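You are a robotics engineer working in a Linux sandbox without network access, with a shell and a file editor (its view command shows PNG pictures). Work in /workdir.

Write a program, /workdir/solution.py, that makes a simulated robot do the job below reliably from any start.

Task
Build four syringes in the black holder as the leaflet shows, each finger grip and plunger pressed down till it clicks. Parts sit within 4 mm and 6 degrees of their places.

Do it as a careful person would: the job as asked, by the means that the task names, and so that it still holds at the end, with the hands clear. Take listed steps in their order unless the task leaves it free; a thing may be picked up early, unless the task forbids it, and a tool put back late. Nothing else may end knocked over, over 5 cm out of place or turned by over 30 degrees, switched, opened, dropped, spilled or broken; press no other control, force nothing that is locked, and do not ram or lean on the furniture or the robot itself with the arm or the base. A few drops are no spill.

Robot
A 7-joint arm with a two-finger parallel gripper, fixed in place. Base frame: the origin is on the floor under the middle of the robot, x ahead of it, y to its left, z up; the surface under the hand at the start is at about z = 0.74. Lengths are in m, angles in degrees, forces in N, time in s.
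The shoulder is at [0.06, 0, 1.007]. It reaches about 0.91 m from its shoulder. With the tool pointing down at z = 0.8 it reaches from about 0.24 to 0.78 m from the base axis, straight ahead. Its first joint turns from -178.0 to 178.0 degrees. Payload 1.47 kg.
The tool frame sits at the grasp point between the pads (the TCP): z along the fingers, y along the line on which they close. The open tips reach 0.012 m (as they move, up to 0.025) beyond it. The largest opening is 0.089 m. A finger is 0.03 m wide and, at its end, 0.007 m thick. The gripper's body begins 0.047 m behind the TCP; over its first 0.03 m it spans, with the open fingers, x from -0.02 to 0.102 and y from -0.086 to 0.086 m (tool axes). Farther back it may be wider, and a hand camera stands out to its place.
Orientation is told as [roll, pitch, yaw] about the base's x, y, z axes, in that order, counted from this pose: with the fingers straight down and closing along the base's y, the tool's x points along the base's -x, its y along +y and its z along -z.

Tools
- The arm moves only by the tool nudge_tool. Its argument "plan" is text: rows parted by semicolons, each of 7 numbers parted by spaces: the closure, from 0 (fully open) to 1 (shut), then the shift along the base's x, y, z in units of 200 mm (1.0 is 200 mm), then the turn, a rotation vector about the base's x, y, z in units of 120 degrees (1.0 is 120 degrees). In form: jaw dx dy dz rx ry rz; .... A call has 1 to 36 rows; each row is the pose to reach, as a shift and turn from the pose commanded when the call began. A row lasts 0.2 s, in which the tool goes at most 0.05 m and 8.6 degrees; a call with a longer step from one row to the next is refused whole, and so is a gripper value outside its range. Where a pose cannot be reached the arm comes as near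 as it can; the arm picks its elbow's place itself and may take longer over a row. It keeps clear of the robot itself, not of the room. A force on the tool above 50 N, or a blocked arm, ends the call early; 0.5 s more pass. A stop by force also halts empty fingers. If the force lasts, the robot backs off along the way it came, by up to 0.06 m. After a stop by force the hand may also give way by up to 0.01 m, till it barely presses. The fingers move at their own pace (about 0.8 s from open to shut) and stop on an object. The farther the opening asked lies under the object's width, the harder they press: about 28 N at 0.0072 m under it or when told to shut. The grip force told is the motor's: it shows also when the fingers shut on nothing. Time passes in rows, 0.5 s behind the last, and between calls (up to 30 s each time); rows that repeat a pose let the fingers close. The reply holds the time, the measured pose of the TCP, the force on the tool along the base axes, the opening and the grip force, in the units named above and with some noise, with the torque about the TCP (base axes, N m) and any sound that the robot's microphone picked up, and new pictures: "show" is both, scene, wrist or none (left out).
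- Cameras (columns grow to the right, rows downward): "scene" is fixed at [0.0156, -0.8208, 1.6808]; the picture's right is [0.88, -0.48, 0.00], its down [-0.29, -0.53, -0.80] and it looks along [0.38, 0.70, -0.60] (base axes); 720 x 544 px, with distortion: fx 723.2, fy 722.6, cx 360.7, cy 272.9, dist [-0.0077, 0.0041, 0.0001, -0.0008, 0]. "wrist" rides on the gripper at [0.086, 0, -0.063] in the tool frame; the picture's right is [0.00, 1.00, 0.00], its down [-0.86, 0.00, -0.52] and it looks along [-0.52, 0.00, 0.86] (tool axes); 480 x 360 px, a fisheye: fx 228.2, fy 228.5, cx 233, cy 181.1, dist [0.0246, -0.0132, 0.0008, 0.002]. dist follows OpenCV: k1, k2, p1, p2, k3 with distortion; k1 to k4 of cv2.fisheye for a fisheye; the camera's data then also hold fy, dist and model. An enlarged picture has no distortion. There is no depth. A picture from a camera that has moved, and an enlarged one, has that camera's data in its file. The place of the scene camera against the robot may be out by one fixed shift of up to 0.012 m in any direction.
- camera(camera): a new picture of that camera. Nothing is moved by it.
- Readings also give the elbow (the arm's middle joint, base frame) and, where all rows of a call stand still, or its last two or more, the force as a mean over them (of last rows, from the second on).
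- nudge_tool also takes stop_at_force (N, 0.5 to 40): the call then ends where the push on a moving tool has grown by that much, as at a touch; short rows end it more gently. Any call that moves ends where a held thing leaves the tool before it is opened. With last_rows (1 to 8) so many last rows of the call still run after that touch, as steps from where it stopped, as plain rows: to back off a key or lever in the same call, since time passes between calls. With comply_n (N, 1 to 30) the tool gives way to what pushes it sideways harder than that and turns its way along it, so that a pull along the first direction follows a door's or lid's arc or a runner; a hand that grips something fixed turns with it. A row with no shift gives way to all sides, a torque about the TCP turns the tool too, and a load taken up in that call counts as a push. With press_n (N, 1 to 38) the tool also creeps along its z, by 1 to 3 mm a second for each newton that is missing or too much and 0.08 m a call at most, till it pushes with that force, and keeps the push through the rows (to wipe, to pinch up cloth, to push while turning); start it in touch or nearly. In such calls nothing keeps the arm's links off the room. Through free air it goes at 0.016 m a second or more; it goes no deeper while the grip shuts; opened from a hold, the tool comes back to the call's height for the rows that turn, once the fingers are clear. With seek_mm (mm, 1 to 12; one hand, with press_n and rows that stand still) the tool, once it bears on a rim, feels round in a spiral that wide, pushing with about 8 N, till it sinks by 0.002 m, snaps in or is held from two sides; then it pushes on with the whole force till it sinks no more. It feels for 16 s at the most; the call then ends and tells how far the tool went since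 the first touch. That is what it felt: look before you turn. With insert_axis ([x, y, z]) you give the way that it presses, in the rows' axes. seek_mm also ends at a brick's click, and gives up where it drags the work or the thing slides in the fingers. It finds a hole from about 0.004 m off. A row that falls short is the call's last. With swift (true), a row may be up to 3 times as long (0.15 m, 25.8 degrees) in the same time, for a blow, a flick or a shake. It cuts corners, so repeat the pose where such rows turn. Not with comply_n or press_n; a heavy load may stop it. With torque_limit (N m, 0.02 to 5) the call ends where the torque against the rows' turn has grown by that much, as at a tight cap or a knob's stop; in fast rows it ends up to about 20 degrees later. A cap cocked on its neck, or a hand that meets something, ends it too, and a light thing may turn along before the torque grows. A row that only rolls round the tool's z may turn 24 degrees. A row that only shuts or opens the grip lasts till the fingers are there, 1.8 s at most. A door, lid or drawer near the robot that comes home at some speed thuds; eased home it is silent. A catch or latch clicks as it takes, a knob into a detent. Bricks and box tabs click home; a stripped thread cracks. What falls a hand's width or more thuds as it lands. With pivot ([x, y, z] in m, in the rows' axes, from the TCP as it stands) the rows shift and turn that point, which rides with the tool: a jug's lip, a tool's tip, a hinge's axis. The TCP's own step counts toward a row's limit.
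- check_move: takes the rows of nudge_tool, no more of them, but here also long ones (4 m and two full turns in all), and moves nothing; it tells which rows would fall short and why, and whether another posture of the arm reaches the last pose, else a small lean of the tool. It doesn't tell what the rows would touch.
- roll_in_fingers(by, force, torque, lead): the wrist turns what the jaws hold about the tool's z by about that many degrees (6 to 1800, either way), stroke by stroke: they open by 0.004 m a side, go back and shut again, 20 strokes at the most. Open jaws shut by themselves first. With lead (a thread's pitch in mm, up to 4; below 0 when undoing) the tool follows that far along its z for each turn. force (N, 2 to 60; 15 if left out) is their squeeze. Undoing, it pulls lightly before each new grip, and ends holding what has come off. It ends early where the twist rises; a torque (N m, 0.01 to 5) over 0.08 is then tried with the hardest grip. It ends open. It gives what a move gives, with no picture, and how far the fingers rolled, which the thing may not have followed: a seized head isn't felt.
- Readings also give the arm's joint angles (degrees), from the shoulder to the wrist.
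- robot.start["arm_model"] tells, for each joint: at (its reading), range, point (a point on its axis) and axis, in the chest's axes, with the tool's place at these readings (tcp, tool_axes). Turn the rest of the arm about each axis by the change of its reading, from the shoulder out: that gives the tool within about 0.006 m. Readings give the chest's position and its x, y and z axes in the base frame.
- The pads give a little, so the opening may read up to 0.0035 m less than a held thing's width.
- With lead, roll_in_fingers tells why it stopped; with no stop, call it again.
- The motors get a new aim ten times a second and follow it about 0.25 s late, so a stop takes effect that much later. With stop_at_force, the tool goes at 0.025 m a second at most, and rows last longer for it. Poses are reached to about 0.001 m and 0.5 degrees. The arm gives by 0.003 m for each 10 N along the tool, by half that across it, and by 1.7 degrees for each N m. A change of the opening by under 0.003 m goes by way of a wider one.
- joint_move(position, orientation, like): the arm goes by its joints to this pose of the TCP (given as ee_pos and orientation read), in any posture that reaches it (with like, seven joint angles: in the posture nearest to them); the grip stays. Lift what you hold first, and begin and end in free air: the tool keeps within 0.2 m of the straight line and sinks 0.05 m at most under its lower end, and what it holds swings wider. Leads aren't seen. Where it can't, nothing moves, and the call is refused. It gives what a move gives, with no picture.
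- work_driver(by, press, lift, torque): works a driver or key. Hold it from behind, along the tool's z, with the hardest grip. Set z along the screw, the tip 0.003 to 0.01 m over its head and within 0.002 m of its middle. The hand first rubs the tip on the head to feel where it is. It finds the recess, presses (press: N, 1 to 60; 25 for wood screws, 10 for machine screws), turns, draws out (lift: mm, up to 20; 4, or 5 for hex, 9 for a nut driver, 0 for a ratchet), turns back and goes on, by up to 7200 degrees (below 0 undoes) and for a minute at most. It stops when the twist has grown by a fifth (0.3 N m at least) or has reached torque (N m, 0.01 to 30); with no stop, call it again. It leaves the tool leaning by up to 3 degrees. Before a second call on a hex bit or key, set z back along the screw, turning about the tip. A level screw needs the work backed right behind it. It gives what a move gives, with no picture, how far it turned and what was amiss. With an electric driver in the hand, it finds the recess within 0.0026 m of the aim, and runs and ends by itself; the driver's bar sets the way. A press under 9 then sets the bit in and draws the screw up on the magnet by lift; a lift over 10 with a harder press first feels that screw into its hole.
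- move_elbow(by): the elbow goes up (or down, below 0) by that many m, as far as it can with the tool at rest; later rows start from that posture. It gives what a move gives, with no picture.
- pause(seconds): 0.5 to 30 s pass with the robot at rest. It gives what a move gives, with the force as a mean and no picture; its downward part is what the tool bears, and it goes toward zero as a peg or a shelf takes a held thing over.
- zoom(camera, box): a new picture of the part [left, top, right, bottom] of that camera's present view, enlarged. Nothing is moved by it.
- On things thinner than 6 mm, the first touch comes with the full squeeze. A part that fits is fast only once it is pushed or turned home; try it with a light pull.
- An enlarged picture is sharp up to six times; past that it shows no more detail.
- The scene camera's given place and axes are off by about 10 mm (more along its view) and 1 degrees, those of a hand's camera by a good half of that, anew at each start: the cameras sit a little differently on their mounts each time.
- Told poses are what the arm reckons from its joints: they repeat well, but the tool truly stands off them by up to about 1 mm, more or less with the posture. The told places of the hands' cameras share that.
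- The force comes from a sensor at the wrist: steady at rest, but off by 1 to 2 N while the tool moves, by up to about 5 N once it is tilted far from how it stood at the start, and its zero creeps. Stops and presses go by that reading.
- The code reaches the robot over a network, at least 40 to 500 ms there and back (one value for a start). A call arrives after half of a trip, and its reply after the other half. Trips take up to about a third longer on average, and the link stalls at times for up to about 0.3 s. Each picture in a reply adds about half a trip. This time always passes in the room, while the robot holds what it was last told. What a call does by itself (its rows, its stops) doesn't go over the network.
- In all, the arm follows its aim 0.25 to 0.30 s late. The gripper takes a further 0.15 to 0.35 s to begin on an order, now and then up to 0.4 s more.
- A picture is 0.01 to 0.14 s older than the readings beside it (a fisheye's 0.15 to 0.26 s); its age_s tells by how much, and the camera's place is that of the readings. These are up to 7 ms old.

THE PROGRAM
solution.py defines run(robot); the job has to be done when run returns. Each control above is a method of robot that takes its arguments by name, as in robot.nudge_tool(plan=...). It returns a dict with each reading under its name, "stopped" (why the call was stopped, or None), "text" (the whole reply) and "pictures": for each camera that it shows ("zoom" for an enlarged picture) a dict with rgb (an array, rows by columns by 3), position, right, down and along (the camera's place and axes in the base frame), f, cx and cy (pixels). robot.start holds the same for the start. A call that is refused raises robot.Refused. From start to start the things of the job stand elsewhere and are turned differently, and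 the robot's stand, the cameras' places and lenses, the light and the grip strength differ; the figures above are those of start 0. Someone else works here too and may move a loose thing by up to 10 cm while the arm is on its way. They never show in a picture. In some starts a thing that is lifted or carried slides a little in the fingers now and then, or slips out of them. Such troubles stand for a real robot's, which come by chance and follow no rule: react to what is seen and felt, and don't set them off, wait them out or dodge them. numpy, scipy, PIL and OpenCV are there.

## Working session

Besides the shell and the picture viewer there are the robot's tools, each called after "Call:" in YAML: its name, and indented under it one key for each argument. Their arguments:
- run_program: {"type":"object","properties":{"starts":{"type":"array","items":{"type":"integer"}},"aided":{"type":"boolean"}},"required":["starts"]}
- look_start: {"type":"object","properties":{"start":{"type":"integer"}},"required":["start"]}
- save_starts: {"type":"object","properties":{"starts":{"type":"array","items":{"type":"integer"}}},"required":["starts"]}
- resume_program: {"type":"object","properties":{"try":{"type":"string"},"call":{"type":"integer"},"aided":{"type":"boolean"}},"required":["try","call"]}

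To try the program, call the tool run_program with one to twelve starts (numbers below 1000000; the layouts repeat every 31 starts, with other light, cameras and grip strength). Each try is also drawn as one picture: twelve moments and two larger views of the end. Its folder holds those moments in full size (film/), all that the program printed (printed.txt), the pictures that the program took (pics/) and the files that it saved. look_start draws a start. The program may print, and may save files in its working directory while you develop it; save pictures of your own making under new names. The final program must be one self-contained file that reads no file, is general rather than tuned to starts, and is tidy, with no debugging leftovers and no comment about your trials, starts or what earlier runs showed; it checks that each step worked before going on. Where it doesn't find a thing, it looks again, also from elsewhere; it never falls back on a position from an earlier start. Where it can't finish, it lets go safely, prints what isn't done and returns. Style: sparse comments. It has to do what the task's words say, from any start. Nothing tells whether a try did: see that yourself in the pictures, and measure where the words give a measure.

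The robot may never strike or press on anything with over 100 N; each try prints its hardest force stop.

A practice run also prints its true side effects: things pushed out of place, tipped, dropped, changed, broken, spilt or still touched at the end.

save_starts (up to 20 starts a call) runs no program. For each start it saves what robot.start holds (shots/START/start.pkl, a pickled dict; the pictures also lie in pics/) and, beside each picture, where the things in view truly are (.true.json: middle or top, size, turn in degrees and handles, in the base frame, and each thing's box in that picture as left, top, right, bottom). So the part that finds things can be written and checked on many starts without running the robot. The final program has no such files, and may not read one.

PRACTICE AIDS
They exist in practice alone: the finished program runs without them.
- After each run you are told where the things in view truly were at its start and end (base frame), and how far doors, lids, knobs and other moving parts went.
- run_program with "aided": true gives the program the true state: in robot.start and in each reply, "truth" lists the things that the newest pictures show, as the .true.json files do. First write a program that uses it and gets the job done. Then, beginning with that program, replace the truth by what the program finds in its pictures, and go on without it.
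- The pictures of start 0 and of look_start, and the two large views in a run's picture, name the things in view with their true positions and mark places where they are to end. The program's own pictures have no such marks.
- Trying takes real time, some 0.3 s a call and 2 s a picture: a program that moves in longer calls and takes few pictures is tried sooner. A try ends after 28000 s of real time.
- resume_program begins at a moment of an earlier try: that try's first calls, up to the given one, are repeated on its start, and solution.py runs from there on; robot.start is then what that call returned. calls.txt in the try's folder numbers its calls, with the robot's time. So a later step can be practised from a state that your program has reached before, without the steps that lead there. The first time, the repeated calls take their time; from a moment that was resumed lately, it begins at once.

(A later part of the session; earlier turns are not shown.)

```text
real 1105 cpu 31 calls 393 pics 96 MB 242

start 13: the program ran to its end; ended at 672 s after 153 calls; force stops 0; side effects: none; picture: runs/010_start13/film.png
truly, at the start (base frame, m): glass barrel middle [0.442, 0.389, 0.793], turned -174.0 degrees; glass barrel middle [0.439, 0.273, 0.793], turned 175.0 degrees; glass barrel middle [0.517, 0.224, 0.801], turned 118.0 degrees; glass barrel middle [0.593, 0.158, 0.753], turned 23.0 degrees; finger grip middle [0.406, 0.035, 0.745], turned -174.0 degrees; plunger middle [0.551, -0.152, 0.807], turned -87.0 degrees; finger grip middle [0.413, -0.039, 0.745], turned 161.0 degrees; plunger middle [0.554, -0.202, 0.807], turned -67.0 degrees; finger grip middle [0.423, 0.119, 0.745], turned 28.0 degrees; plunger middle [0.556,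 -0.252, 0.807], turned -47.0 degrees; finger grip middle [0.644, 0.061, 0.745], turned 69.0 degrees; plunger middle [0.559, -0.302, 0.807], turned -27.0 degrees; plunger stand middle [0.555, -0.227, 0.755], turned 3.0 degrees
truly, at the end (base frame, m): glass barrel middle [0.538, -0.052, 0.801], turned -159.0 degrees; glass barrel middle [0.538, 0.013, 0.801], turned 71.0 degrees; glass barrel middle [0.517, 0.224, 0.801], turned 118.0 degrees; glass barrel middle [0.538, 0.268, 0.802], turned 103.0 degrees; finger grip middle [0.406, 0.035, 0.745], turned -174.0 degrees; plunger middle [0.551, -0.152, 0.807], turned -87.0 degrees; finger grip middle [0.413, -0.039, 0.745], turned 161.0 degrees; plunger middle [0.554, -0.202, 0.807], turned -67.0 degrees; finger grip middle [0.423, 0.119, 0.745], turned 28.0 degrees; plunger middle [0.556, -0.252, 0.807], turned -47.0 degrees; finger grip middle [0.644, 0.061, 0.745], turned 69.0 degrees; plunger middle [0.559, -0.302, 0.807], turned -27.0 degrees; barrel stand middle [0.608, 0.408, 0.767], turned 0.0 degrees; leaflet middle [0.799, 0.214, 0.873], turned -86.0 degrees
 ok q=0.97 [0.4394 0.2738 0.794 ] tilt 0.1 err [0. 1. 1.] ttilt 0
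[89 t=159] PICKED barrel swing -0.0 roll 0.0 at [  0.    0.  117.1] w 32/52 width 0.0290 q [-18.  13.  55. 126. -15.  47. -61.]
[93 t=167]   fit barrel v[41] ok q=0.84 [0.5401 0.0144 0.8973] tilt 1.0 err [2. 0. 0.] ttilt 1
[93 t=167]   in hand swing -0.1 roll 0.8 at [  0.9  -1.8 117.3] w 32/52
[93 t=167]   mouth [0. 0. 0.]
[99 t=180] SEATED barrel -0.095 off [0.2 0.3 0.2] q [-38.   6.  41. 120.  -6.  55.   2.]
[104 t=192]   fit barrel v[42] ok q=0.82 [0.4433 0.3887 0.7938] tilt 0.3 err [ 1. -0.  1.] ttilt 0
[107 t=196]   fit barrel v[43] ok q=0.95 [0.4433 0.3885 0.794 ] tilt 0.3 err [ 1. -0.  1.] ttilt 0
[110 t=201] PICKED barrel swing -0.0 roll 0.0 at [  0.    0.  117.1] w 32/52 width 0.0311 q [ 10.  26.  40. 107. -21.  54. 132.]
[114 t=210]   fit barrel v[44] ok q=0.86 [ 0.5393 -0.0517  0.8976] tilt 0.6 err [ 1. -1.  1.] ttilt 1
[114 t=210]   in hand swing 0.1 roll -0.5 at [  0.4  -0.  117. ] w 32/52
[114 t=210]   mouth [0. 0. 0.]
[120 t=223] SEATED barrel -0.160 off [ 0.7 -0.8  0.1] q [-32.   6.  26. 120.  -2.  55.  53.]
[125 t=265]   fit barrel v[45] ok q=0.96 [0.5937 0.1584 0.7525] tilt 87.4 err [ 1.  0. -0.] ttilt 88
[128 t=270]   fit barrel v[46] ok q=0.99 [0.5936 0.1585 0.7525] tilt 87.4 err [ 1.  0. -0.] ttilt 88
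[131 t=275] PICKED barrel swing 60.0 roll 0.0 at [86.4  0.  68.3] w 32/46 width 0.0297 q [ -36.   48.   45.  100.   -7.   50. -101.]
[135 t=284]   fit barrel v[47] ok q=0.72 [0.5383 0.267  0.8972] tilt 1.9 err [ 0. -1. -1.] ttilt 1
[135 t=284]   in hand swing 60.3 roll 1.9 at [86.3 -2.9 68.9] w 32/46
[135 t=284]   mouth [0. 0. 0.]
[141 t=298] SEATED barrel 0.160 off [-1.1 -0.5 -0.4] q [ 28.  43.  39.  93. -73. 102. -37.]
barrel: no barrel can be reached
barrel: no barrel can be reached
barrel: no barrel can be reached
barrel: no barrel can be reached
barrel: no barrel can be reached
barrel: no barrel can be reached
barrel: no barrel can be reached
barrel: no barrel can be reached
barrel: no barrel can be reached
barrel: no barrel can be reached
barrel: no barrel can be reached
barrel: no barrel can be reached
[153 t=672] CRASH Traceback (most recent call last):
  File "solution.py", line 1684, in run
    try: _run(rec)
         ~~~~^^^^^
  File "solution.py", line 1617, in run
    Builder(robot).build()
    ~~~~~~~~~~~~~~~~~~~~^^
  File "solution.py", line 1611, in build
    raise Trouble("too many")
<run_path>.Trouble: too many

real 2008 cpu 1357 calls 153 pics 48 MB 247

start 14: the program ran to its end; ended at 693 s after 373 calls; force stops 0; side effects: none; picture: runs/010_start14/film.png
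truly, at the start (base frame, m): glass barrel middle [0.694, -0.012, 0.793], turned -161.0 degrees; glass barrel middle [0.821, -0.013, 0.793], turned 138.0 degrees; glass barrel middle [0.585, -0.031, 0.793], turned -145.0 degrees; glass barrel middle [0.616, -0.203, 0.759], turned 43.0 degrees; finger grip middle [0.643, -0.294, 0.745], turned -16.0 degrees; plunger middle [0.511, -0.497, 0.807], turned -112.0 degrees; finger grip middle [0.701, -0.22, 0.745], turned 1.0 degrees; plunger middle [0.493, -0.543, 0.807], turned -92.0 degrees; finger grip middle [0.27, -0.348, 0.745], turned -23.0 degrees; plunger middle [0.474, -0.59, 0.807], turned -72.0 degrees; finger grip middle [0.431, -0.315, 0.745], turned -83.0 degrees; plunger middle [0.455, -0.636, 0.807], turned -52.0 degrees
truly, at the end (base frame, m): glass barrel middle [0.711, -0.12, 0.801], turned -161.0 degrees; glass barrel middle [0.531, -0.3, 0.801], turned -163.0 degrees; glass barrel middle [0.485, -0.346, 0.801], turned -39.0 degrees; glass barrel middle [0.666, -0.166, 0.801], turned -62.0 degrees; finger grip middle [0.531, -0.3, 0.855], turned -134.0 degrees; plunger middle [0.485, -0.346, 0.83], turned 158.0 degrees; finger grip middle [0.666, -0.166, 0.855], turned -135.0 degrees; plunger middle [0.711, -0.12, 0.83], turned -2.0 degrees; finger grip middle [0.485, -0.346, 0.855], turned -135.0 degrees; plunger middle [0.531, -0.3, 0.83], turned -177.0 degrees; finger grip middle [0.711, -0.12, 0.855], turned 45.0 degrees; plunger middle [0.666, -0.166, 0.83], turned 23.0 degrees
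.  1. -0.] ttilt 0
[305 t=555]   mouth [0.1 0.2 0. ]
[311 t=569] SEATED plunger -0.160 off [ 0.7 -0.5  0.1] q [-48.  16.   9. 100.  -2.  64. -22.]
[316 t=578]   fit plunger v[78] ok q=0.89 [ 0.4927 -0.5413  0.8067] tilt 0.5 err [-0.  2. -0.] ttilt 0
[319 t=582]   fit plunger v[79] ok q=0.73 [ 0.4942 -0.5376  0.805 ] tilt 2.1 err [ 1.  5. -2.] ttilt 0
[322 t=587] PICKED plunger swing -0.0 roll 0.0 at [  0.    0.  120.4] w 25/45 width 0.0244 q [-48.  56.  -8.  48.   9.  78.  55.]
[325 t=593]   fit plunger v[80] ok q=0.99 [ 0.7165 -0.119   0.9573] tilt 2.2 err [-1.  2. -1.] ttilt 2
[325 t=593]   in hand swing 2.5 roll 0.4 at [  7.4  -2.1 118.2] w 25/45
[325 t=593]   fit finger grip v[80] ok q=0.79 [ 0.71   -0.1198  0.8543] tilt 0.8 err [ 0.  1. -1.] ttilt 2
[325 t=593]   mouth [-1.7 -1.1  0. ]
[331 t=607] SEATED plunger 0.160 off [0.6 0.2 0.1] q [-15.  46.   8.  54.  -6.  83.  12.]
[336 t=617]   fit plunger v[81] ok q=0.90 [ 0.4562 -0.6337  0.806 ] tilt 0.6 err [ 1.  2. -1.] ttilt 0
[339 t=621]   fit plunger v[82] ok q=0.91 [ 0.4571 -0.6334  0.8061] tilt 1.0 err [ 2.  3. -1.] ttilt 0
[342 t=626] PICKED plunger swing -15.0 roll 0.0 at [-28.1   0.  116.7] w 25/45 width 0.0244 q [-48.  60. -17.  45.   4.  67.  50.]
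[345 t=632]   fit plunger v[83] ok q=0.99 [ 0.6668 -0.165   0.9551] tilt 1.2 err [-0.  1. -1.] ttilt 1
[345 t=632]   in hand swing -13.7 roll -0.6 at [-25.1   0.2 116.7] w 25/45
[345 t=632]   fit finger grip v[83] ok q=0.85 [ 0.6652 -0.1643  0.8546] tilt 0.6 err [ 0.  2. -0.] ttilt 1
[345 t=632]   mouth [-0.6  0.3  0. ]
[351 t=646] SEATED plunger 0.095 off [ 0.3 -0.3 -0.2] q [-16.  19.   3. 100.  -6.  47.  21.]
[356 t=658]   fit plunger v[84] ok q=0.99 [ 0.4741 -0.5891  0.8063] tilt 0.1 err [ 0.  1. -1.] ttilt 0
[359 t=662]   fit plunger v[85] ok q=0.99 [ 0.4739 -0.5898  0.8065] tilt 0.2 err [-0.  0. -1.] ttilt 0
[362 t=667] PICKED plunger swing 15.0 roll 0.0 at [ 28.1   0.  116.7] w 25/45 width 0.0248 q [ -53.   54.    4.   54.  -19.   68. -106.]
[365 t=675]   fit plunger v[86] ok q=0.88 [ 0.532  -0.2983  0.956 ] tilt 0.6 err [-0.  2.  0.] ttilt 0
[365 t=675]   in hand swing 15.2 roll -0.3 at [ 27.9  -0.4 116.2] w 25/45
[365 t=675]   fit finger grip v[86] ok q=0.91 [ 0.5314 -0.2987  0.854 ] tilt 0.7 err [-1.  1. -1.] ttilt 0
[365 t=675]   mouth [-0.   0.3  0. ]
[371 t=689] SEATED plunger -0.095 off [ 0.9 -0.1  0.4] q [-33.  36.  -2.  69.   4.  90.   9.]
[373 t=693] unwound [-30. -12.  -2. 112.  -0.  79.   9.]
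real 889 cpu 32 calls 373 pics 87 MB 239
```

```bash
cd /workdir && wc -l src/*.py devtail.py && cat mk.sh
```

```text
  169 src/a_geometry.py
  320 src/b_view.py
  219 src/c_find.py
  174 src/d_arm.py
  116 src/e_move.py
  143 src/f_parts.py
  178 src/g_bench.py
   79 src/h_plan.py
  219 src/i_job.py
   69 devtail.py
 1686 total
cd /workdir; cat src/*.py devtail.py > solution.py; python3 -m pyflakes solution.py 2>/dev/null; python3 -c "import ast;ast.parse(open('/workdir/solution.py').read())"
```

```bash
cd /workdir && cat src/a_geometry.py src/b_view.py
```

```text
"""Builds four syringes in the holder: barrels, then finger grips, then plungers."""
import collections
import itertools

import cv2
import numpy as np
from scipy.spatial.transform import Rotation

RNG = np.random.default_rng(0)
X, Y, Z = np.eye(3)
DOWN = np.diag([-1.0, 1.0, -1.0])

# Sizes in metres. A barrel's or plunger's frame sits at its tip, z along it;
# a grip's in the middle of its underside, x along its wings; the holder's on the table.
TABLE, CEILING = 0.74, 0.16
SOCKETS = (-0.160, -0.095, 0.095, 0.160)
PLATE, SOCKET_TOP, SOCKET_R = 0.008, 0.064, 0.018
BARREL_LEN, BARREL_R, FLANGE_R = 0.107, 0.0113, 0.016
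RINGS = 0.0315 + 0.00882 * np.arange(9) - 0.00025 * (np.arange(9) % 2)
GRIP_R, WING, GRIP_H, GRIP_SINK = 0.0195, 0.029, 0.010, 0.005
PLUNGER_LEN, DISC_R, PLUNGER_SEAT = 0.110, 0.0125, 0.027
MIDDLE = 0.5 * BARREL_LEN * Z
BARREL_PROFILE = np.array([(0.0, 0.003), (0.003, 0.005), (0.026, BARREL_R), (0.104, FLANGE_R), (BARREL_LEN, FLANGE_R)])
RACK_FLOOR = 0.012
LEAFLET_LEAN = np.array([0.458, 0.0, 0.889])
MAX_OPEN, MAX_LEAN, HOVER = 0.089, 1.1, 0.05
LENS = np.array([0.086, 0.0, -0.063])
LENS_TILT = np.arctan2(0.52, 0.854)


class Trouble(Exception):
    """A step went wrong and has to be tried afresh."""


# ---------------------------------------------------------------- geometry

def unit(v):
    v = np.asarray(v, float)
    return v / (np.linalg.norm(v, axis=-1, keepdims=True) + 1e-12)


def turn(vector):
    return Rotation.from_rotvec(vector).as_matrix()


def turn_of(matrix):
    return Rotation.from_matrix(matrix).as_rotvec()


def wrap(angle):
    return (angle + np.pi) % (2 * np.pi) - np.pi


def angle_between(a, b):
    return np.arccos(np.clip((unit(a) * unit(b)).sum(-1), -1, 1))


def frame(position=(0, 0, 0), axes=np.eye(3)):
    position, axes = np.asarray(position, float), np.asarray(axes, float)
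    pose = np.zeros(np.broadcast_shapes(position.shape[:-1], axes.shape[:-2]) + (4, 4))
    pose[..., :3, :3], pose[..., :3, 3], pose[..., 3, 3] = axes, position, 1
    return pose


def axes_along(z):
    """Axes whose z is the given direction, reached by the shortest turn."""
    z = unit(z)
    side = np.cross(Z, z) + 1e-9 * X
    return turn(unit(side) * np.arctan2(np.linalg.norm(side, axis=-1), z[..., 2])[..., None])


def apply(pose, points):
    points = np.asarray(points, float)
    if points.ndim == 1:
        return pose[..., :3, :3] @ points + pose[..., :3, 3]
    return points @ np.swapaxes(pose[..., :3, :3], -1, -2) + pose[..., None, :3, 3]


def shifted(pose, shift):
    return frame(pose[..., :3, 3] + shift, pose[..., :3, :3])


def twisted(pose, twist, pivot):
    """The pose shifted by twist[:3] and turned by twist[3:] about a point of its own."""
    axes = turn(twist[..., 3:6]) @ pose[..., :3, :3]
    return frame(apply(pose, pivot) + twist[..., :3] - axes @ pivot, axes)


def twist_between(start, goal):
    return np.append(goal[:3, 3] - start[:3, 3], turn_of(goal[:3, :3] @ start[:3, :3].T))


def backed(tool, distance):
    return tool @ frame(-distance * Z)


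def heading(v):
    return np.arctan2(v[..., 1], v[..., 0])


def circle(radius, z, count=48):
    a = np.linspace(0, 2 * np.pi, count, endpoint=False)
    return np.column_stack([radius * np.cos(a), radius * np.sin(a), np.full(count, z)])


def revolved(profile, count=16):
    return np.vstack([circle(radius, level, count) for level, radius in profile])


def box_points(low, high, spacing):
    """Points on the surface of a box."""
    ticks = [np.linspace(a, b, 1 + int(np.ceil(abs(b - a) / spacing))) for a, b in zip(low, high)]
    grid = np.stack(np.meshgrid(*ticks), -1).reshape(-1, 3)
    return grid[(np.isclose(grid, low) | np.isclose(grid, high)).any(1)]


class Solid:
    """A box (three half sizes) or a cylinder (radius, half height) to keep clear of."""

    def __init__(self, pose, middle, half, margin):
        self.inverse = np.linalg.inv(pose @ frame(middle))
        self.half, self.margin = np.array(half, float), margin

    def room(self, points):
        p = np.abs(self.inverse[:3, :3] @ points.T + self.inverse[:3, 3:])
        if len(self.half) == 2:
            p = np.array([np.hypot(p[0], p[1]), p[2]])
        p -= self.half[:, None]
        return np.linalg.norm(np.maximum(p, 0), axis=0) + np.minimum(p.max(0), 0) - self.margin


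def room(solids, points):
    """The distance of each point from the nearest solid, up to 0.1 m."""
    flat = points.reshape(-1, 3)
    least, low, high = np.full(len(flat), 0.1), flat.min(0), flat.max(0)
    for solid in solids:
        if solid.room((low + high)[None] / 2)[0] < np.linalg.norm(high - low) / 2 + 0.1:
            least = np.minimum(least, solid.room(flat))
    return least.reshape(points.shape[:-1])


def finger_reach(width):
    """How far the fingertips stand out beyond the TCP; they swing on 55 mm links."""
    return np.sqrt(0.055 ** 2 - (0.0355 - (MAX_OPEN - width) / 2) ** 2) - 0.030


def finger_blocks(width):
    y, z = width / 2, finger_reach(width)
    blocks = [((-0.016, y, z - 0.045), (0.016, y + 0.007, z)),
              ((-0.009, y + 0.007, z - 0.045), (0.009, y + 0.015, z - 0.016)),
              ((-0.015, y + 0.003, z - 0.062), (0.015, y + 0.024, z - 0.039)),
              ((-0.012, y + 0.015, z - 0.085), (0.012, y + 0.046, z - 0.052))]
    return blocks + [((a[0], -b[1], a[2]), (b[0], -a[1], b[2])) for a, b in blocks]


BODY_BLOCKS = [((-0.023, -0.052, -0.085), (0.023, 0.052, -0.047)),
               ((-0.033, -0.052, -0.130), (0.033, 0.052, -0.085)),
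               ((-0.060, -0.030, -0.140), (-0.030, 0.030, -0.088)),
               ((0.070, -0.016, -0.092), (0.105, 0.016, -0.047)),
               ((0.030, -0.006, -0.115), (0.085, 0.006, -0.075)),
               ((-0.045, -0.045, -0.200), (0.045, 0.045, -0.130))]
BODY_POINTS = np.vstack([box_points(np.array(a) - 0.004, np.array(b) + 0.004, 0.02) for a, b in BODY_BLOCKS]
                        + [circle(r, z, 12) for r, z in ((0.06, -0.2), (0.075, -0.25), (0.06, -0.31))])


def hand_points(*widths):
    """Points on the hand, with the fingers at each of the given openings."""
    blocks = [block for width in widths for block in finger_blocks(width)]
    return np.vstack([box_points(a, b, 0.011 if b[2] > 0 else 0.018) for a, b in blocks] + [BODY_POINTS])


# ---------------------------------------------------------------- pictures

class View:
    """A picture of the hand camera. `mount` is its error: shift, turn and focal scale."""

    def __init__(self, picture, mount, tool, width):
        self.picture, self.mount, self.tool, self.width = picture, mount, tool, width
        self.rgb = np.asarray(picture["rgb"], np.uint8)
        self.told_axes = np.column_stack([picture[k] for k in ("right", "down", "along")])
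        self.focal = np.array([picture["f"], picture.get("fy", picture["f"])], float)
        self.centre = np.array([picture["cx"], picture["cy"]], float)
        self.dist = picture["dist"] if picture.get("model") == "fisheye" else None
        self.maps = {}

    @property
    def eye(self):
        return self.picture["position"] + self.told_axes @ self.mount[:3]

    @property
    def axes(self):
        return self.told_axes @ cv2.Rodrigues(self.mount[3:6].copy())[0]

    def bent(self, angle):
        return angle * np.polyval([*self.dist[3::-1], 1], angle * angle)

    def pixel_of(self, d):
        if self.dist is None:
            plane = d[..., :2] / np.maximum(d[..., 2:], 1e-3)
        else:
            r = np.hypot(d[..., :1], d[..., 1:2]) + 1e-9
            plane = d[..., :2] / r * self.bent(np.minimum(np.arctan2(r, d[..., 2:]), 1.5))
        return plane * self.focal * (1 + self.mount[6]) + self.centre

    def direction_of(self, pixels):
        plane = (pixels - self.centre) / (self.focal * (1 + self.mount[6]))
        if self.dist is None:
            return unit(np.concatenate([plane, np.ones_like(plane[..., :1])], -1))
        r = np.linalg.norm(plane, axis=-1, keepdims=True) + 1e-9
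        angle = r * r / self.bent(r)
        return np.concatenate([plane / r * np.sin(angle), np.cos(angle)], -1)

    def project(self, points):
        return self.pixel_of((points - self.eye) @ self.axes)

    def rays(self, pixels):
        return self.direction_of(pixels) @ self.axes.T

    def on_level(self, pixels, z):
        rays = self.rays(pixels)
        return self.eye + rays * ((z - self.eye[2]) / np.minimum(rays[..., 2], -0.05))[..., None]

    def whole(self, name):
        if name not in self.maps:
            self.maps[name] = getattr(self, "map_" + name)()
        return self.maps[name]

    def read(self, name, pixels):
        image = self.whole(name)
        flat = np.clip(pixels, -9, 9999).astype(np.float32).reshape(-1, 2)
        values = cv2.remap(image, np.resize(flat, (len(flat) // 1000 + 1, 1000, 2)), None, cv2.INTER_LINEAR)
        return values.reshape((-1,) + image.shape[2:])[:len(flat)].reshape(pixels.shape[:-1] + image.shape[2:])

    def sees(self, pixels):
        return self.read("open", pixels) > 0

    def erase(self, points):
        """Takes the lines of a thing that has been found out of the picture."""
        cv2.fillConvexPoly(self.whole("lines"), cv2.convexHull(self.project(points).astype(np.int32)), (0, 0))

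    def map_open(self):
        """1 where the picture shows the room, 0 on the hand and outside the lens's circle."""
        seen = np.array(self.picture.get("filled", np.ones(self.rgb.shape[:2], np.uint8)), np.uint8)
        if self.dist is not None:
            seen &= cv2.circle(np.zeros_like(seen), self.centre.astype(int), int(1.07 * self.focal[0]), 1, -1)
        for low, high in finger_blocks(self.width) + BODY_BLOCKS[:1]:
            pixels = self.project(apply(self.tool, box_points(np.array(low) - 4e-4, np.array(high) + 4e-4, 0.01)))
            cv2.fillConvexPoly(seen, cv2.convexHull(np.clip(pixels, -2e4, 2e4).astype(np.int32)), 0)
        return cv2.erode(seen, np.ones((5, 5)), borderValue=0)

    def map_grey(self):
        pixels = self.rgb[::3, ::3][self.whole("open")[::3, ::3] > 0]
        top = pixels.max(1, initial=0)
        grey = pixels[(pixels.min(1, initial=255) > 0.68 * top) & (top > 50) & (top < 250)]
        return np.median(grey, 0) if len(grey) > 100 else np.full(3, 128)

    def even(self, channel):
        """A colour channel relative to the picture's usual grey."""
        return cv2.GaussianBlur(self.rgb[..., channel] / np.float32(self.whole("grey")[channel]), (0, 0), 0.6)

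    def warmth(self):
        red, blue = self.even(0), self.even(2)
        return (red - blue) / (red + blue + 0.15)

    def map_orange(self):
        return np.clip(self.warmth() / 0.5, 0, 1)

    def map_brown(self):
        return np.clip((self.warmth() - 0.08) / 0.2, 0, 1)

    def map_blue(self):
        return np.clip(-self.warmth() / 0.4, 0, 1)

    def map_dark(self):
        return np.clip(1 - np.maximum(self.even(0), self.even(2)), -0.1, 1)

    def map_pale(self):
        return np.log(np.minimum(self.even(0), self.even(2)) + 0.1)

    def map_lines(self):
        """Thin dark lines, as vectors at twice the angle of their normals."""
        dents = cv2.morphologyEx(np.log(self.even(0) + 0.15), cv2.MORPH_BLACKHAT, np.ones((7, 7)))
        dents = cv2.GaussianBlur(dents, (0, 0), 0.9)
        xx, yy, xy = (cv2.Sobel(dents, -1, *order, scale=-0.25) for order in ((2, 0), (0, 2), (1, 1)))
        lines = np.dstack([xx - yy, 2 * xy])
        lines *= ((xx + yy > 0) * self.whole("open") / (np.hypot(xx - yy, 2 * xy) + 0.03))[..., None]
        return lines

    def map_wide_lines(self):
        return cv2.GaussianBlur(self.whole("lines"), (0, 0), 1.5) * 1.8


def stitched(whole, tiles, scale):
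    """The enlarged tiles of one fisheye view, joined to a sharper fisheye view."""
    size = tuple(int(n * scale) for n in whole.rgb.shape[1::-1])
    rays = whole.rays(np.dstack(np.indices(whole.rgb.shape[:2])[::-1]).astype(float))
    total, weight = np.zeros(size[::-1] + (3,), np.uint8), np.zeros(size[::-1], np.float32)
    for tile in sorted(tiles, key=lambda tile: tile.focal[0]):
        pixels = tile.pixel_of(rays @ tile.axes).astype(np.float32)
        inside = (pixels > 0).all(2) & (pixels < tile.rgb.shape[1::-1]).all(2)
        gain = np.median((whole.rgb[inside] + 1.0) / (cv2.remap(tile.rgb, pixels, None, cv2.INTER_LINEAR)[inside] + 1.0), 0)
        left, top, width, height = cv2.boundingRect(inside.astype(np.uint8))
        pixels = cv2.resize(pixels[top:top + height, left:left + width], None, fx=scale, fy=scale)
        part = np.s_[top * scale:(top + height) * scale, left * scale:(left + width) * scale]
        depth = np.minimum(pixels - 2, np.float32(tile.rgb.shape[1::-1]) - 3 - pixels).min(2)
        share = np.where(weight[part] > 0, np.clip(depth / 20, 0, 1), depth > 0).astype(np.float32)
        evened = np.clip(tile.rgb * gain, 0, 255).astype(np.uint8)
        total[part] = cv2.blendLinear(cv2.remap(evened, pixels, None, cv2.INTER_CUBIC), total[part], share, 1 - share)
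        weight[part] += share
    (f, fy), (cx, cy) = whole.focal * scale, (whole.centre + 0.5) * scale - 0.5
    picture = dict(whole.picture, rgb=total, f=f, fy=fy, cx=cx, cy=cy, filled=weight > 0)
    return View(picture, whole.mount, whole.tool, whole.width)


# ---------------------------------------------------------------- searching by score

def climb(score, pose, spread, pivot, rounds=12, count=200, shrink=0.75):
    """Random search round a pose, in shrinking steps."""
    spread, best = np.array(spread, float), score(pose[None])[0]
    for _ in range(rounds):
        twists = RNG.normal(size=(count, 6)) * spread * RNG.uniform(0.2, 1, (count, 1))
        trials = twisted(pose, twists, pivot)
        values = score(trials)
        mean = twisted(pose, twists[np.argsort(-values)[:count // 20]].mean(0), pivot)
        for trial, value in ((trials[values.argmax()], values.max()), (mean, score(mean[None])[0])):
            if value > best:
                pose, best = trial, value
        spread *= shrink
    return pose, best


def distinct(finds, pivot, apart, least):
    kept = []
    for pose, value in sorted(finds, key=lambda find: -find[1]):
        if value > least and all(np.linalg.norm(apply(pose, pivot) - apply(p, pivot)) > apart for p, _ in kept):
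            kept.append((pose, value))
    return kept


def search(score, seeds, spread, pivot, apart, starts, least, **effort):
    """Climbs from the best seeds; gives (pose, score) of the distinct finds, best first."""
    if not len(seeds):
        return []
    values = np.concatenate([score(seeds[i:i + 1000]) for i in range(0, len(seeds), 1000)])
    places, finds = apply(seeds, pivot), []
    while len(finds) < starts and np.isfinite(values.max()):
        i = values.argmax()
        finds.append(climb(score, seeds[i], spread, pivot, **effort))
        values[np.linalg.norm(places - places[i], axis=1) < apart / 2] = -np.inf
    return distinct(finds, pivot, apart, least)


def contrast(views, signal, inner, outer):
    """Scores poses by how much more of a signal their inner probes show than their outer ones."""
    probes = np.vstack([inner, outer])

    def score(poses):
        points = apply(poses, probes)
        total = weight = 0
        for view in views:
            pixels = view.project(points)
            values, seen = view.read(signal, pixels), view.sees(pixels)
            seen = seen[:, :len(inner)] & seen[:, len(inner):]
            total = total + (seen * np.clip(values[:, :len(inner)] - values[:, len(inner):], -0.6, 0.6)).sum(1)
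            weight = weight + seen.sum(1)
        return total / (weight + 0.3 * len(inner))
    return score


def spots(views, signal, least, z, count):
    """Random places on a level where the views show a signal."""
    places = [np.zeros((0, 3))]
    for view in views:
        rows, columns = np.nonzero((view.whole(signal) > least) & (view.whole("open") > 0))
        places.append(view.on_level(np.column_stack([columns, rows]).astype(float), z))
    places = np.vstack(places)
    places = places[(np.hypot(places[:, 0], places[:, 1]) < 1.25) & (places[:, 0] > 0.1)]
    return places[RNG.integers(len(places), size=count)] if len(places) else places


def flat_seeds(places, anchors):
    """Level poses, turned at random, with one of their anchors on each place."""
    axes = turn(RNG.uniform(-np.pi, np.pi, (len(places), 1)) * Z)
    anchors = np.asarray(anchors, float)[RNG.integers(len(anchors), size=len(places))]
    return frame(places - (axes @ anchors[..., None])[..., 0], axes)


# ---------------------------------------------------------------- fitting outlines

def rounded_box(low, high, radius):
    ways = unit([w for w in itertools.product((-1, 0, 1), repeat=3) if any(w)])
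    corners = box_points(np.array(low) + radius, np.array(high) - radius, 1)
    return (corners[:, None] + radius * ways).reshape(-1, 3)


def cylinder(radius, low, high):
    return np.vstack([circle(radius, low), circle(radius, high)])


HOLDER_SHAPE = [(cylinder(SOCKET_R, PLATE, SOCKET_TOP) + y * Y, "dark") for y in SOCKETS]
GRIP_SHAPE = [(cylinder(GRIP_R, 0, GRIP_H), "orange")] + [
    (rounded_box((0.0185, -0.0078, 0), (WING, 0.0078, GRIP_H), 0.0015) * (side, 1, 1), "orange") for side in (1, -1)]
PLUNGER_SHAPE = [(cylinder(DISC_R - 0.0002, PLUNGER_LEN - 0.003, PLUNGER_LEN), "blue"),
                 (np.vstack([box_points((-x, -y, 0.014), (x, y, PLUNGER_LEN - 0.003), 1)
                             for x, y in ((0.0075, 0.001), (0.001, 0.0075))]), "blue"),
                 (cylinder(0.009, 0.002, 0.012), "dark")]


def outline(view, shape, pose):
    """Points of a shape on its outline in a view, their normals in the picture and their signals."""
    pixels = [view.project(apply(pose, points)).astype(np.float32) for points, _ in shape]
    hulls = [cv2.convexHull(p, returnPoints=False)[:, 0] for p in pixels]
    parts = []
    for k, ((points, signal), hull) in enumerate(zip(shape, hulls)):
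        loop = np.append(hull, hull[0])
        along = np.append(0, np.cumsum(np.linalg.norm(np.diff(pixels[k][loop], axis=0), axis=1)))
        at = np.interp(np.linspace(0, along[-1], int(np.clip(along[-1] / 5, 12, 120)), endpoint=False),
                       along, np.arange(len(loop)))
        first, share = at.astype(int), (at % 1)[:, None]
        own = points[loop[first]] * (1 - share) + points[loop[first + 1]] * share
        normal = unit(pixels[k][loop[first + 1]] - pixels[k][loop[first]]) @ [[0, -1], [1, 0]]
        middle = view.project(apply(pose, own))
        free = view.sees(middle - 3 * normal)
        for other in set(range(len(shape))) - {k}:
            free &= np.array([cv2.pointPolygonTest(pixels[other][hulls[other]], tuple(p), True) < -3 for p in middle])
        parts.append((own[free], normal[free], np.full(free.sum(), signal)))
    return [np.concatenate(column) for column in zip(*parts)]


def trace(view, shape, pose, reach):
    """Finds the picture's edges within `reach` metres of a shape's outline.

    Gives the outline's own points, their normals, the edge pixels and which were found.
    """
    own, normal, signals = outline(view, shape, pose)
    if not len(own):
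        return own, normal, normal, np.zeros(0, bool)
    middle = view.project(apply(pose, own))
    scale = view.focal[0] / np.linalg.norm(apply(pose, own.mean(0)) - view.eye)

    def read(pixels):
        values = np.zeros(pixels.shape[:2])
        for signal in set(signals):
            values[signals == signal] = view.read(signal, pixels[signals == signal])
        return np.where(view.sees(pixels), values, np.nan)

    if reach > 0.004:
        ticks = np.arange(-reach, reach, 0.001) * scale
        shifts = np.stack(np.meshgrid(ticks, ticks), -1).reshape(-1, 2)
        inner, outer = (read((middle + side * 0.0015 * scale * normal)[:, None] + shifts) for side in (-1, 1))
        middle, reach = middle + shifts[np.nansum(np.clip(inner - outer, -0.4, 0.4), 0).argmax()], 0.003
    steps = np.arange(-max(3, round(reach * scale)), max(3, round(reach * scale)) + 0.1, 0.5)
    values = read(middle[:, None] + steps[:, None] * normal[:, None])
    fall = np.nan_to_num(values[:, :-4] - values[:, 4:])
    best = (fall * (1 - 0.3 * np.abs(steps[2:-2]) / steps[-1]))[:, 1:-1].argmax(1) + 1
    a, b, c = (fall[np.arange(len(best)), best + d] for d in (-1, 0, 1))
    offset = steps[best + 2] + 0.25 * np.clip((c - a) / np.maximum(2 * b - a - c, 1e-6), -1, 1)
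    return own, normal, middle + offset[:, None] * normal, b > 0.07


def fit_outline(views, shape, pose, spread, reaches=(0.008, 0.003, 0.003, 0.0015, 0.001, 0.001), mount_spread=None):
    """Fits a pose, and if asked the camera's mount, to the edges in the views.

    `spread` is how far each may be from the guess. Gives the pose and the share of its outline that fits.
    """
    pivot, mount = np.vstack([points for points, _ in shape]).mean(0), views[0].mount
    spread = np.concatenate([spread, [] if mount_spread is None else mount_spread])
    x = np.concatenate([np.zeros(6), mount])[:len(spread)]

    def misfits(x, traces):
        mount[:len(x) - 6] = x[6:]
        moved, parts = twisted(pose, x, pivot), []
        for view, (own, normal, edge, _) in zip(views, traces):
            points = apply(moved, own)
            size = np.linalg.norm(points - view.eye, axis=1) / view.focal[0]
            parts.append(((view.project(points) - edge) * normal).sum(1) * size)
        return np.concatenate(parts)

    for reach in reaches:
        traces = [trace(view, shape, twisted(pose, x, pivot), reach) for view in views]
        found = np.concatenate([t[3] for t in traces])
        for _ in range(3):
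            errors = misfits(x, traces)
            slopes = np.column_stack([(misfits(x + 1e-5 * e, traces) - errors) / 1e-5 for e in np.eye(len(x))])
            weights = found / (1 + (4 * errors / reach) ** 2) ** 2 / 0.001 ** 2
            x = x - np.linalg.solve(slopes.T * weights @ slopes + np.diag(spread ** -2),
                                    slopes.T * weights @ errors + x / spread ** 2)
    good = found & (np.abs(misfits(x, traces)) < 0.0007)
    return twisted(pose, x, pivot), good.sum() / max(len(good), 40)
```

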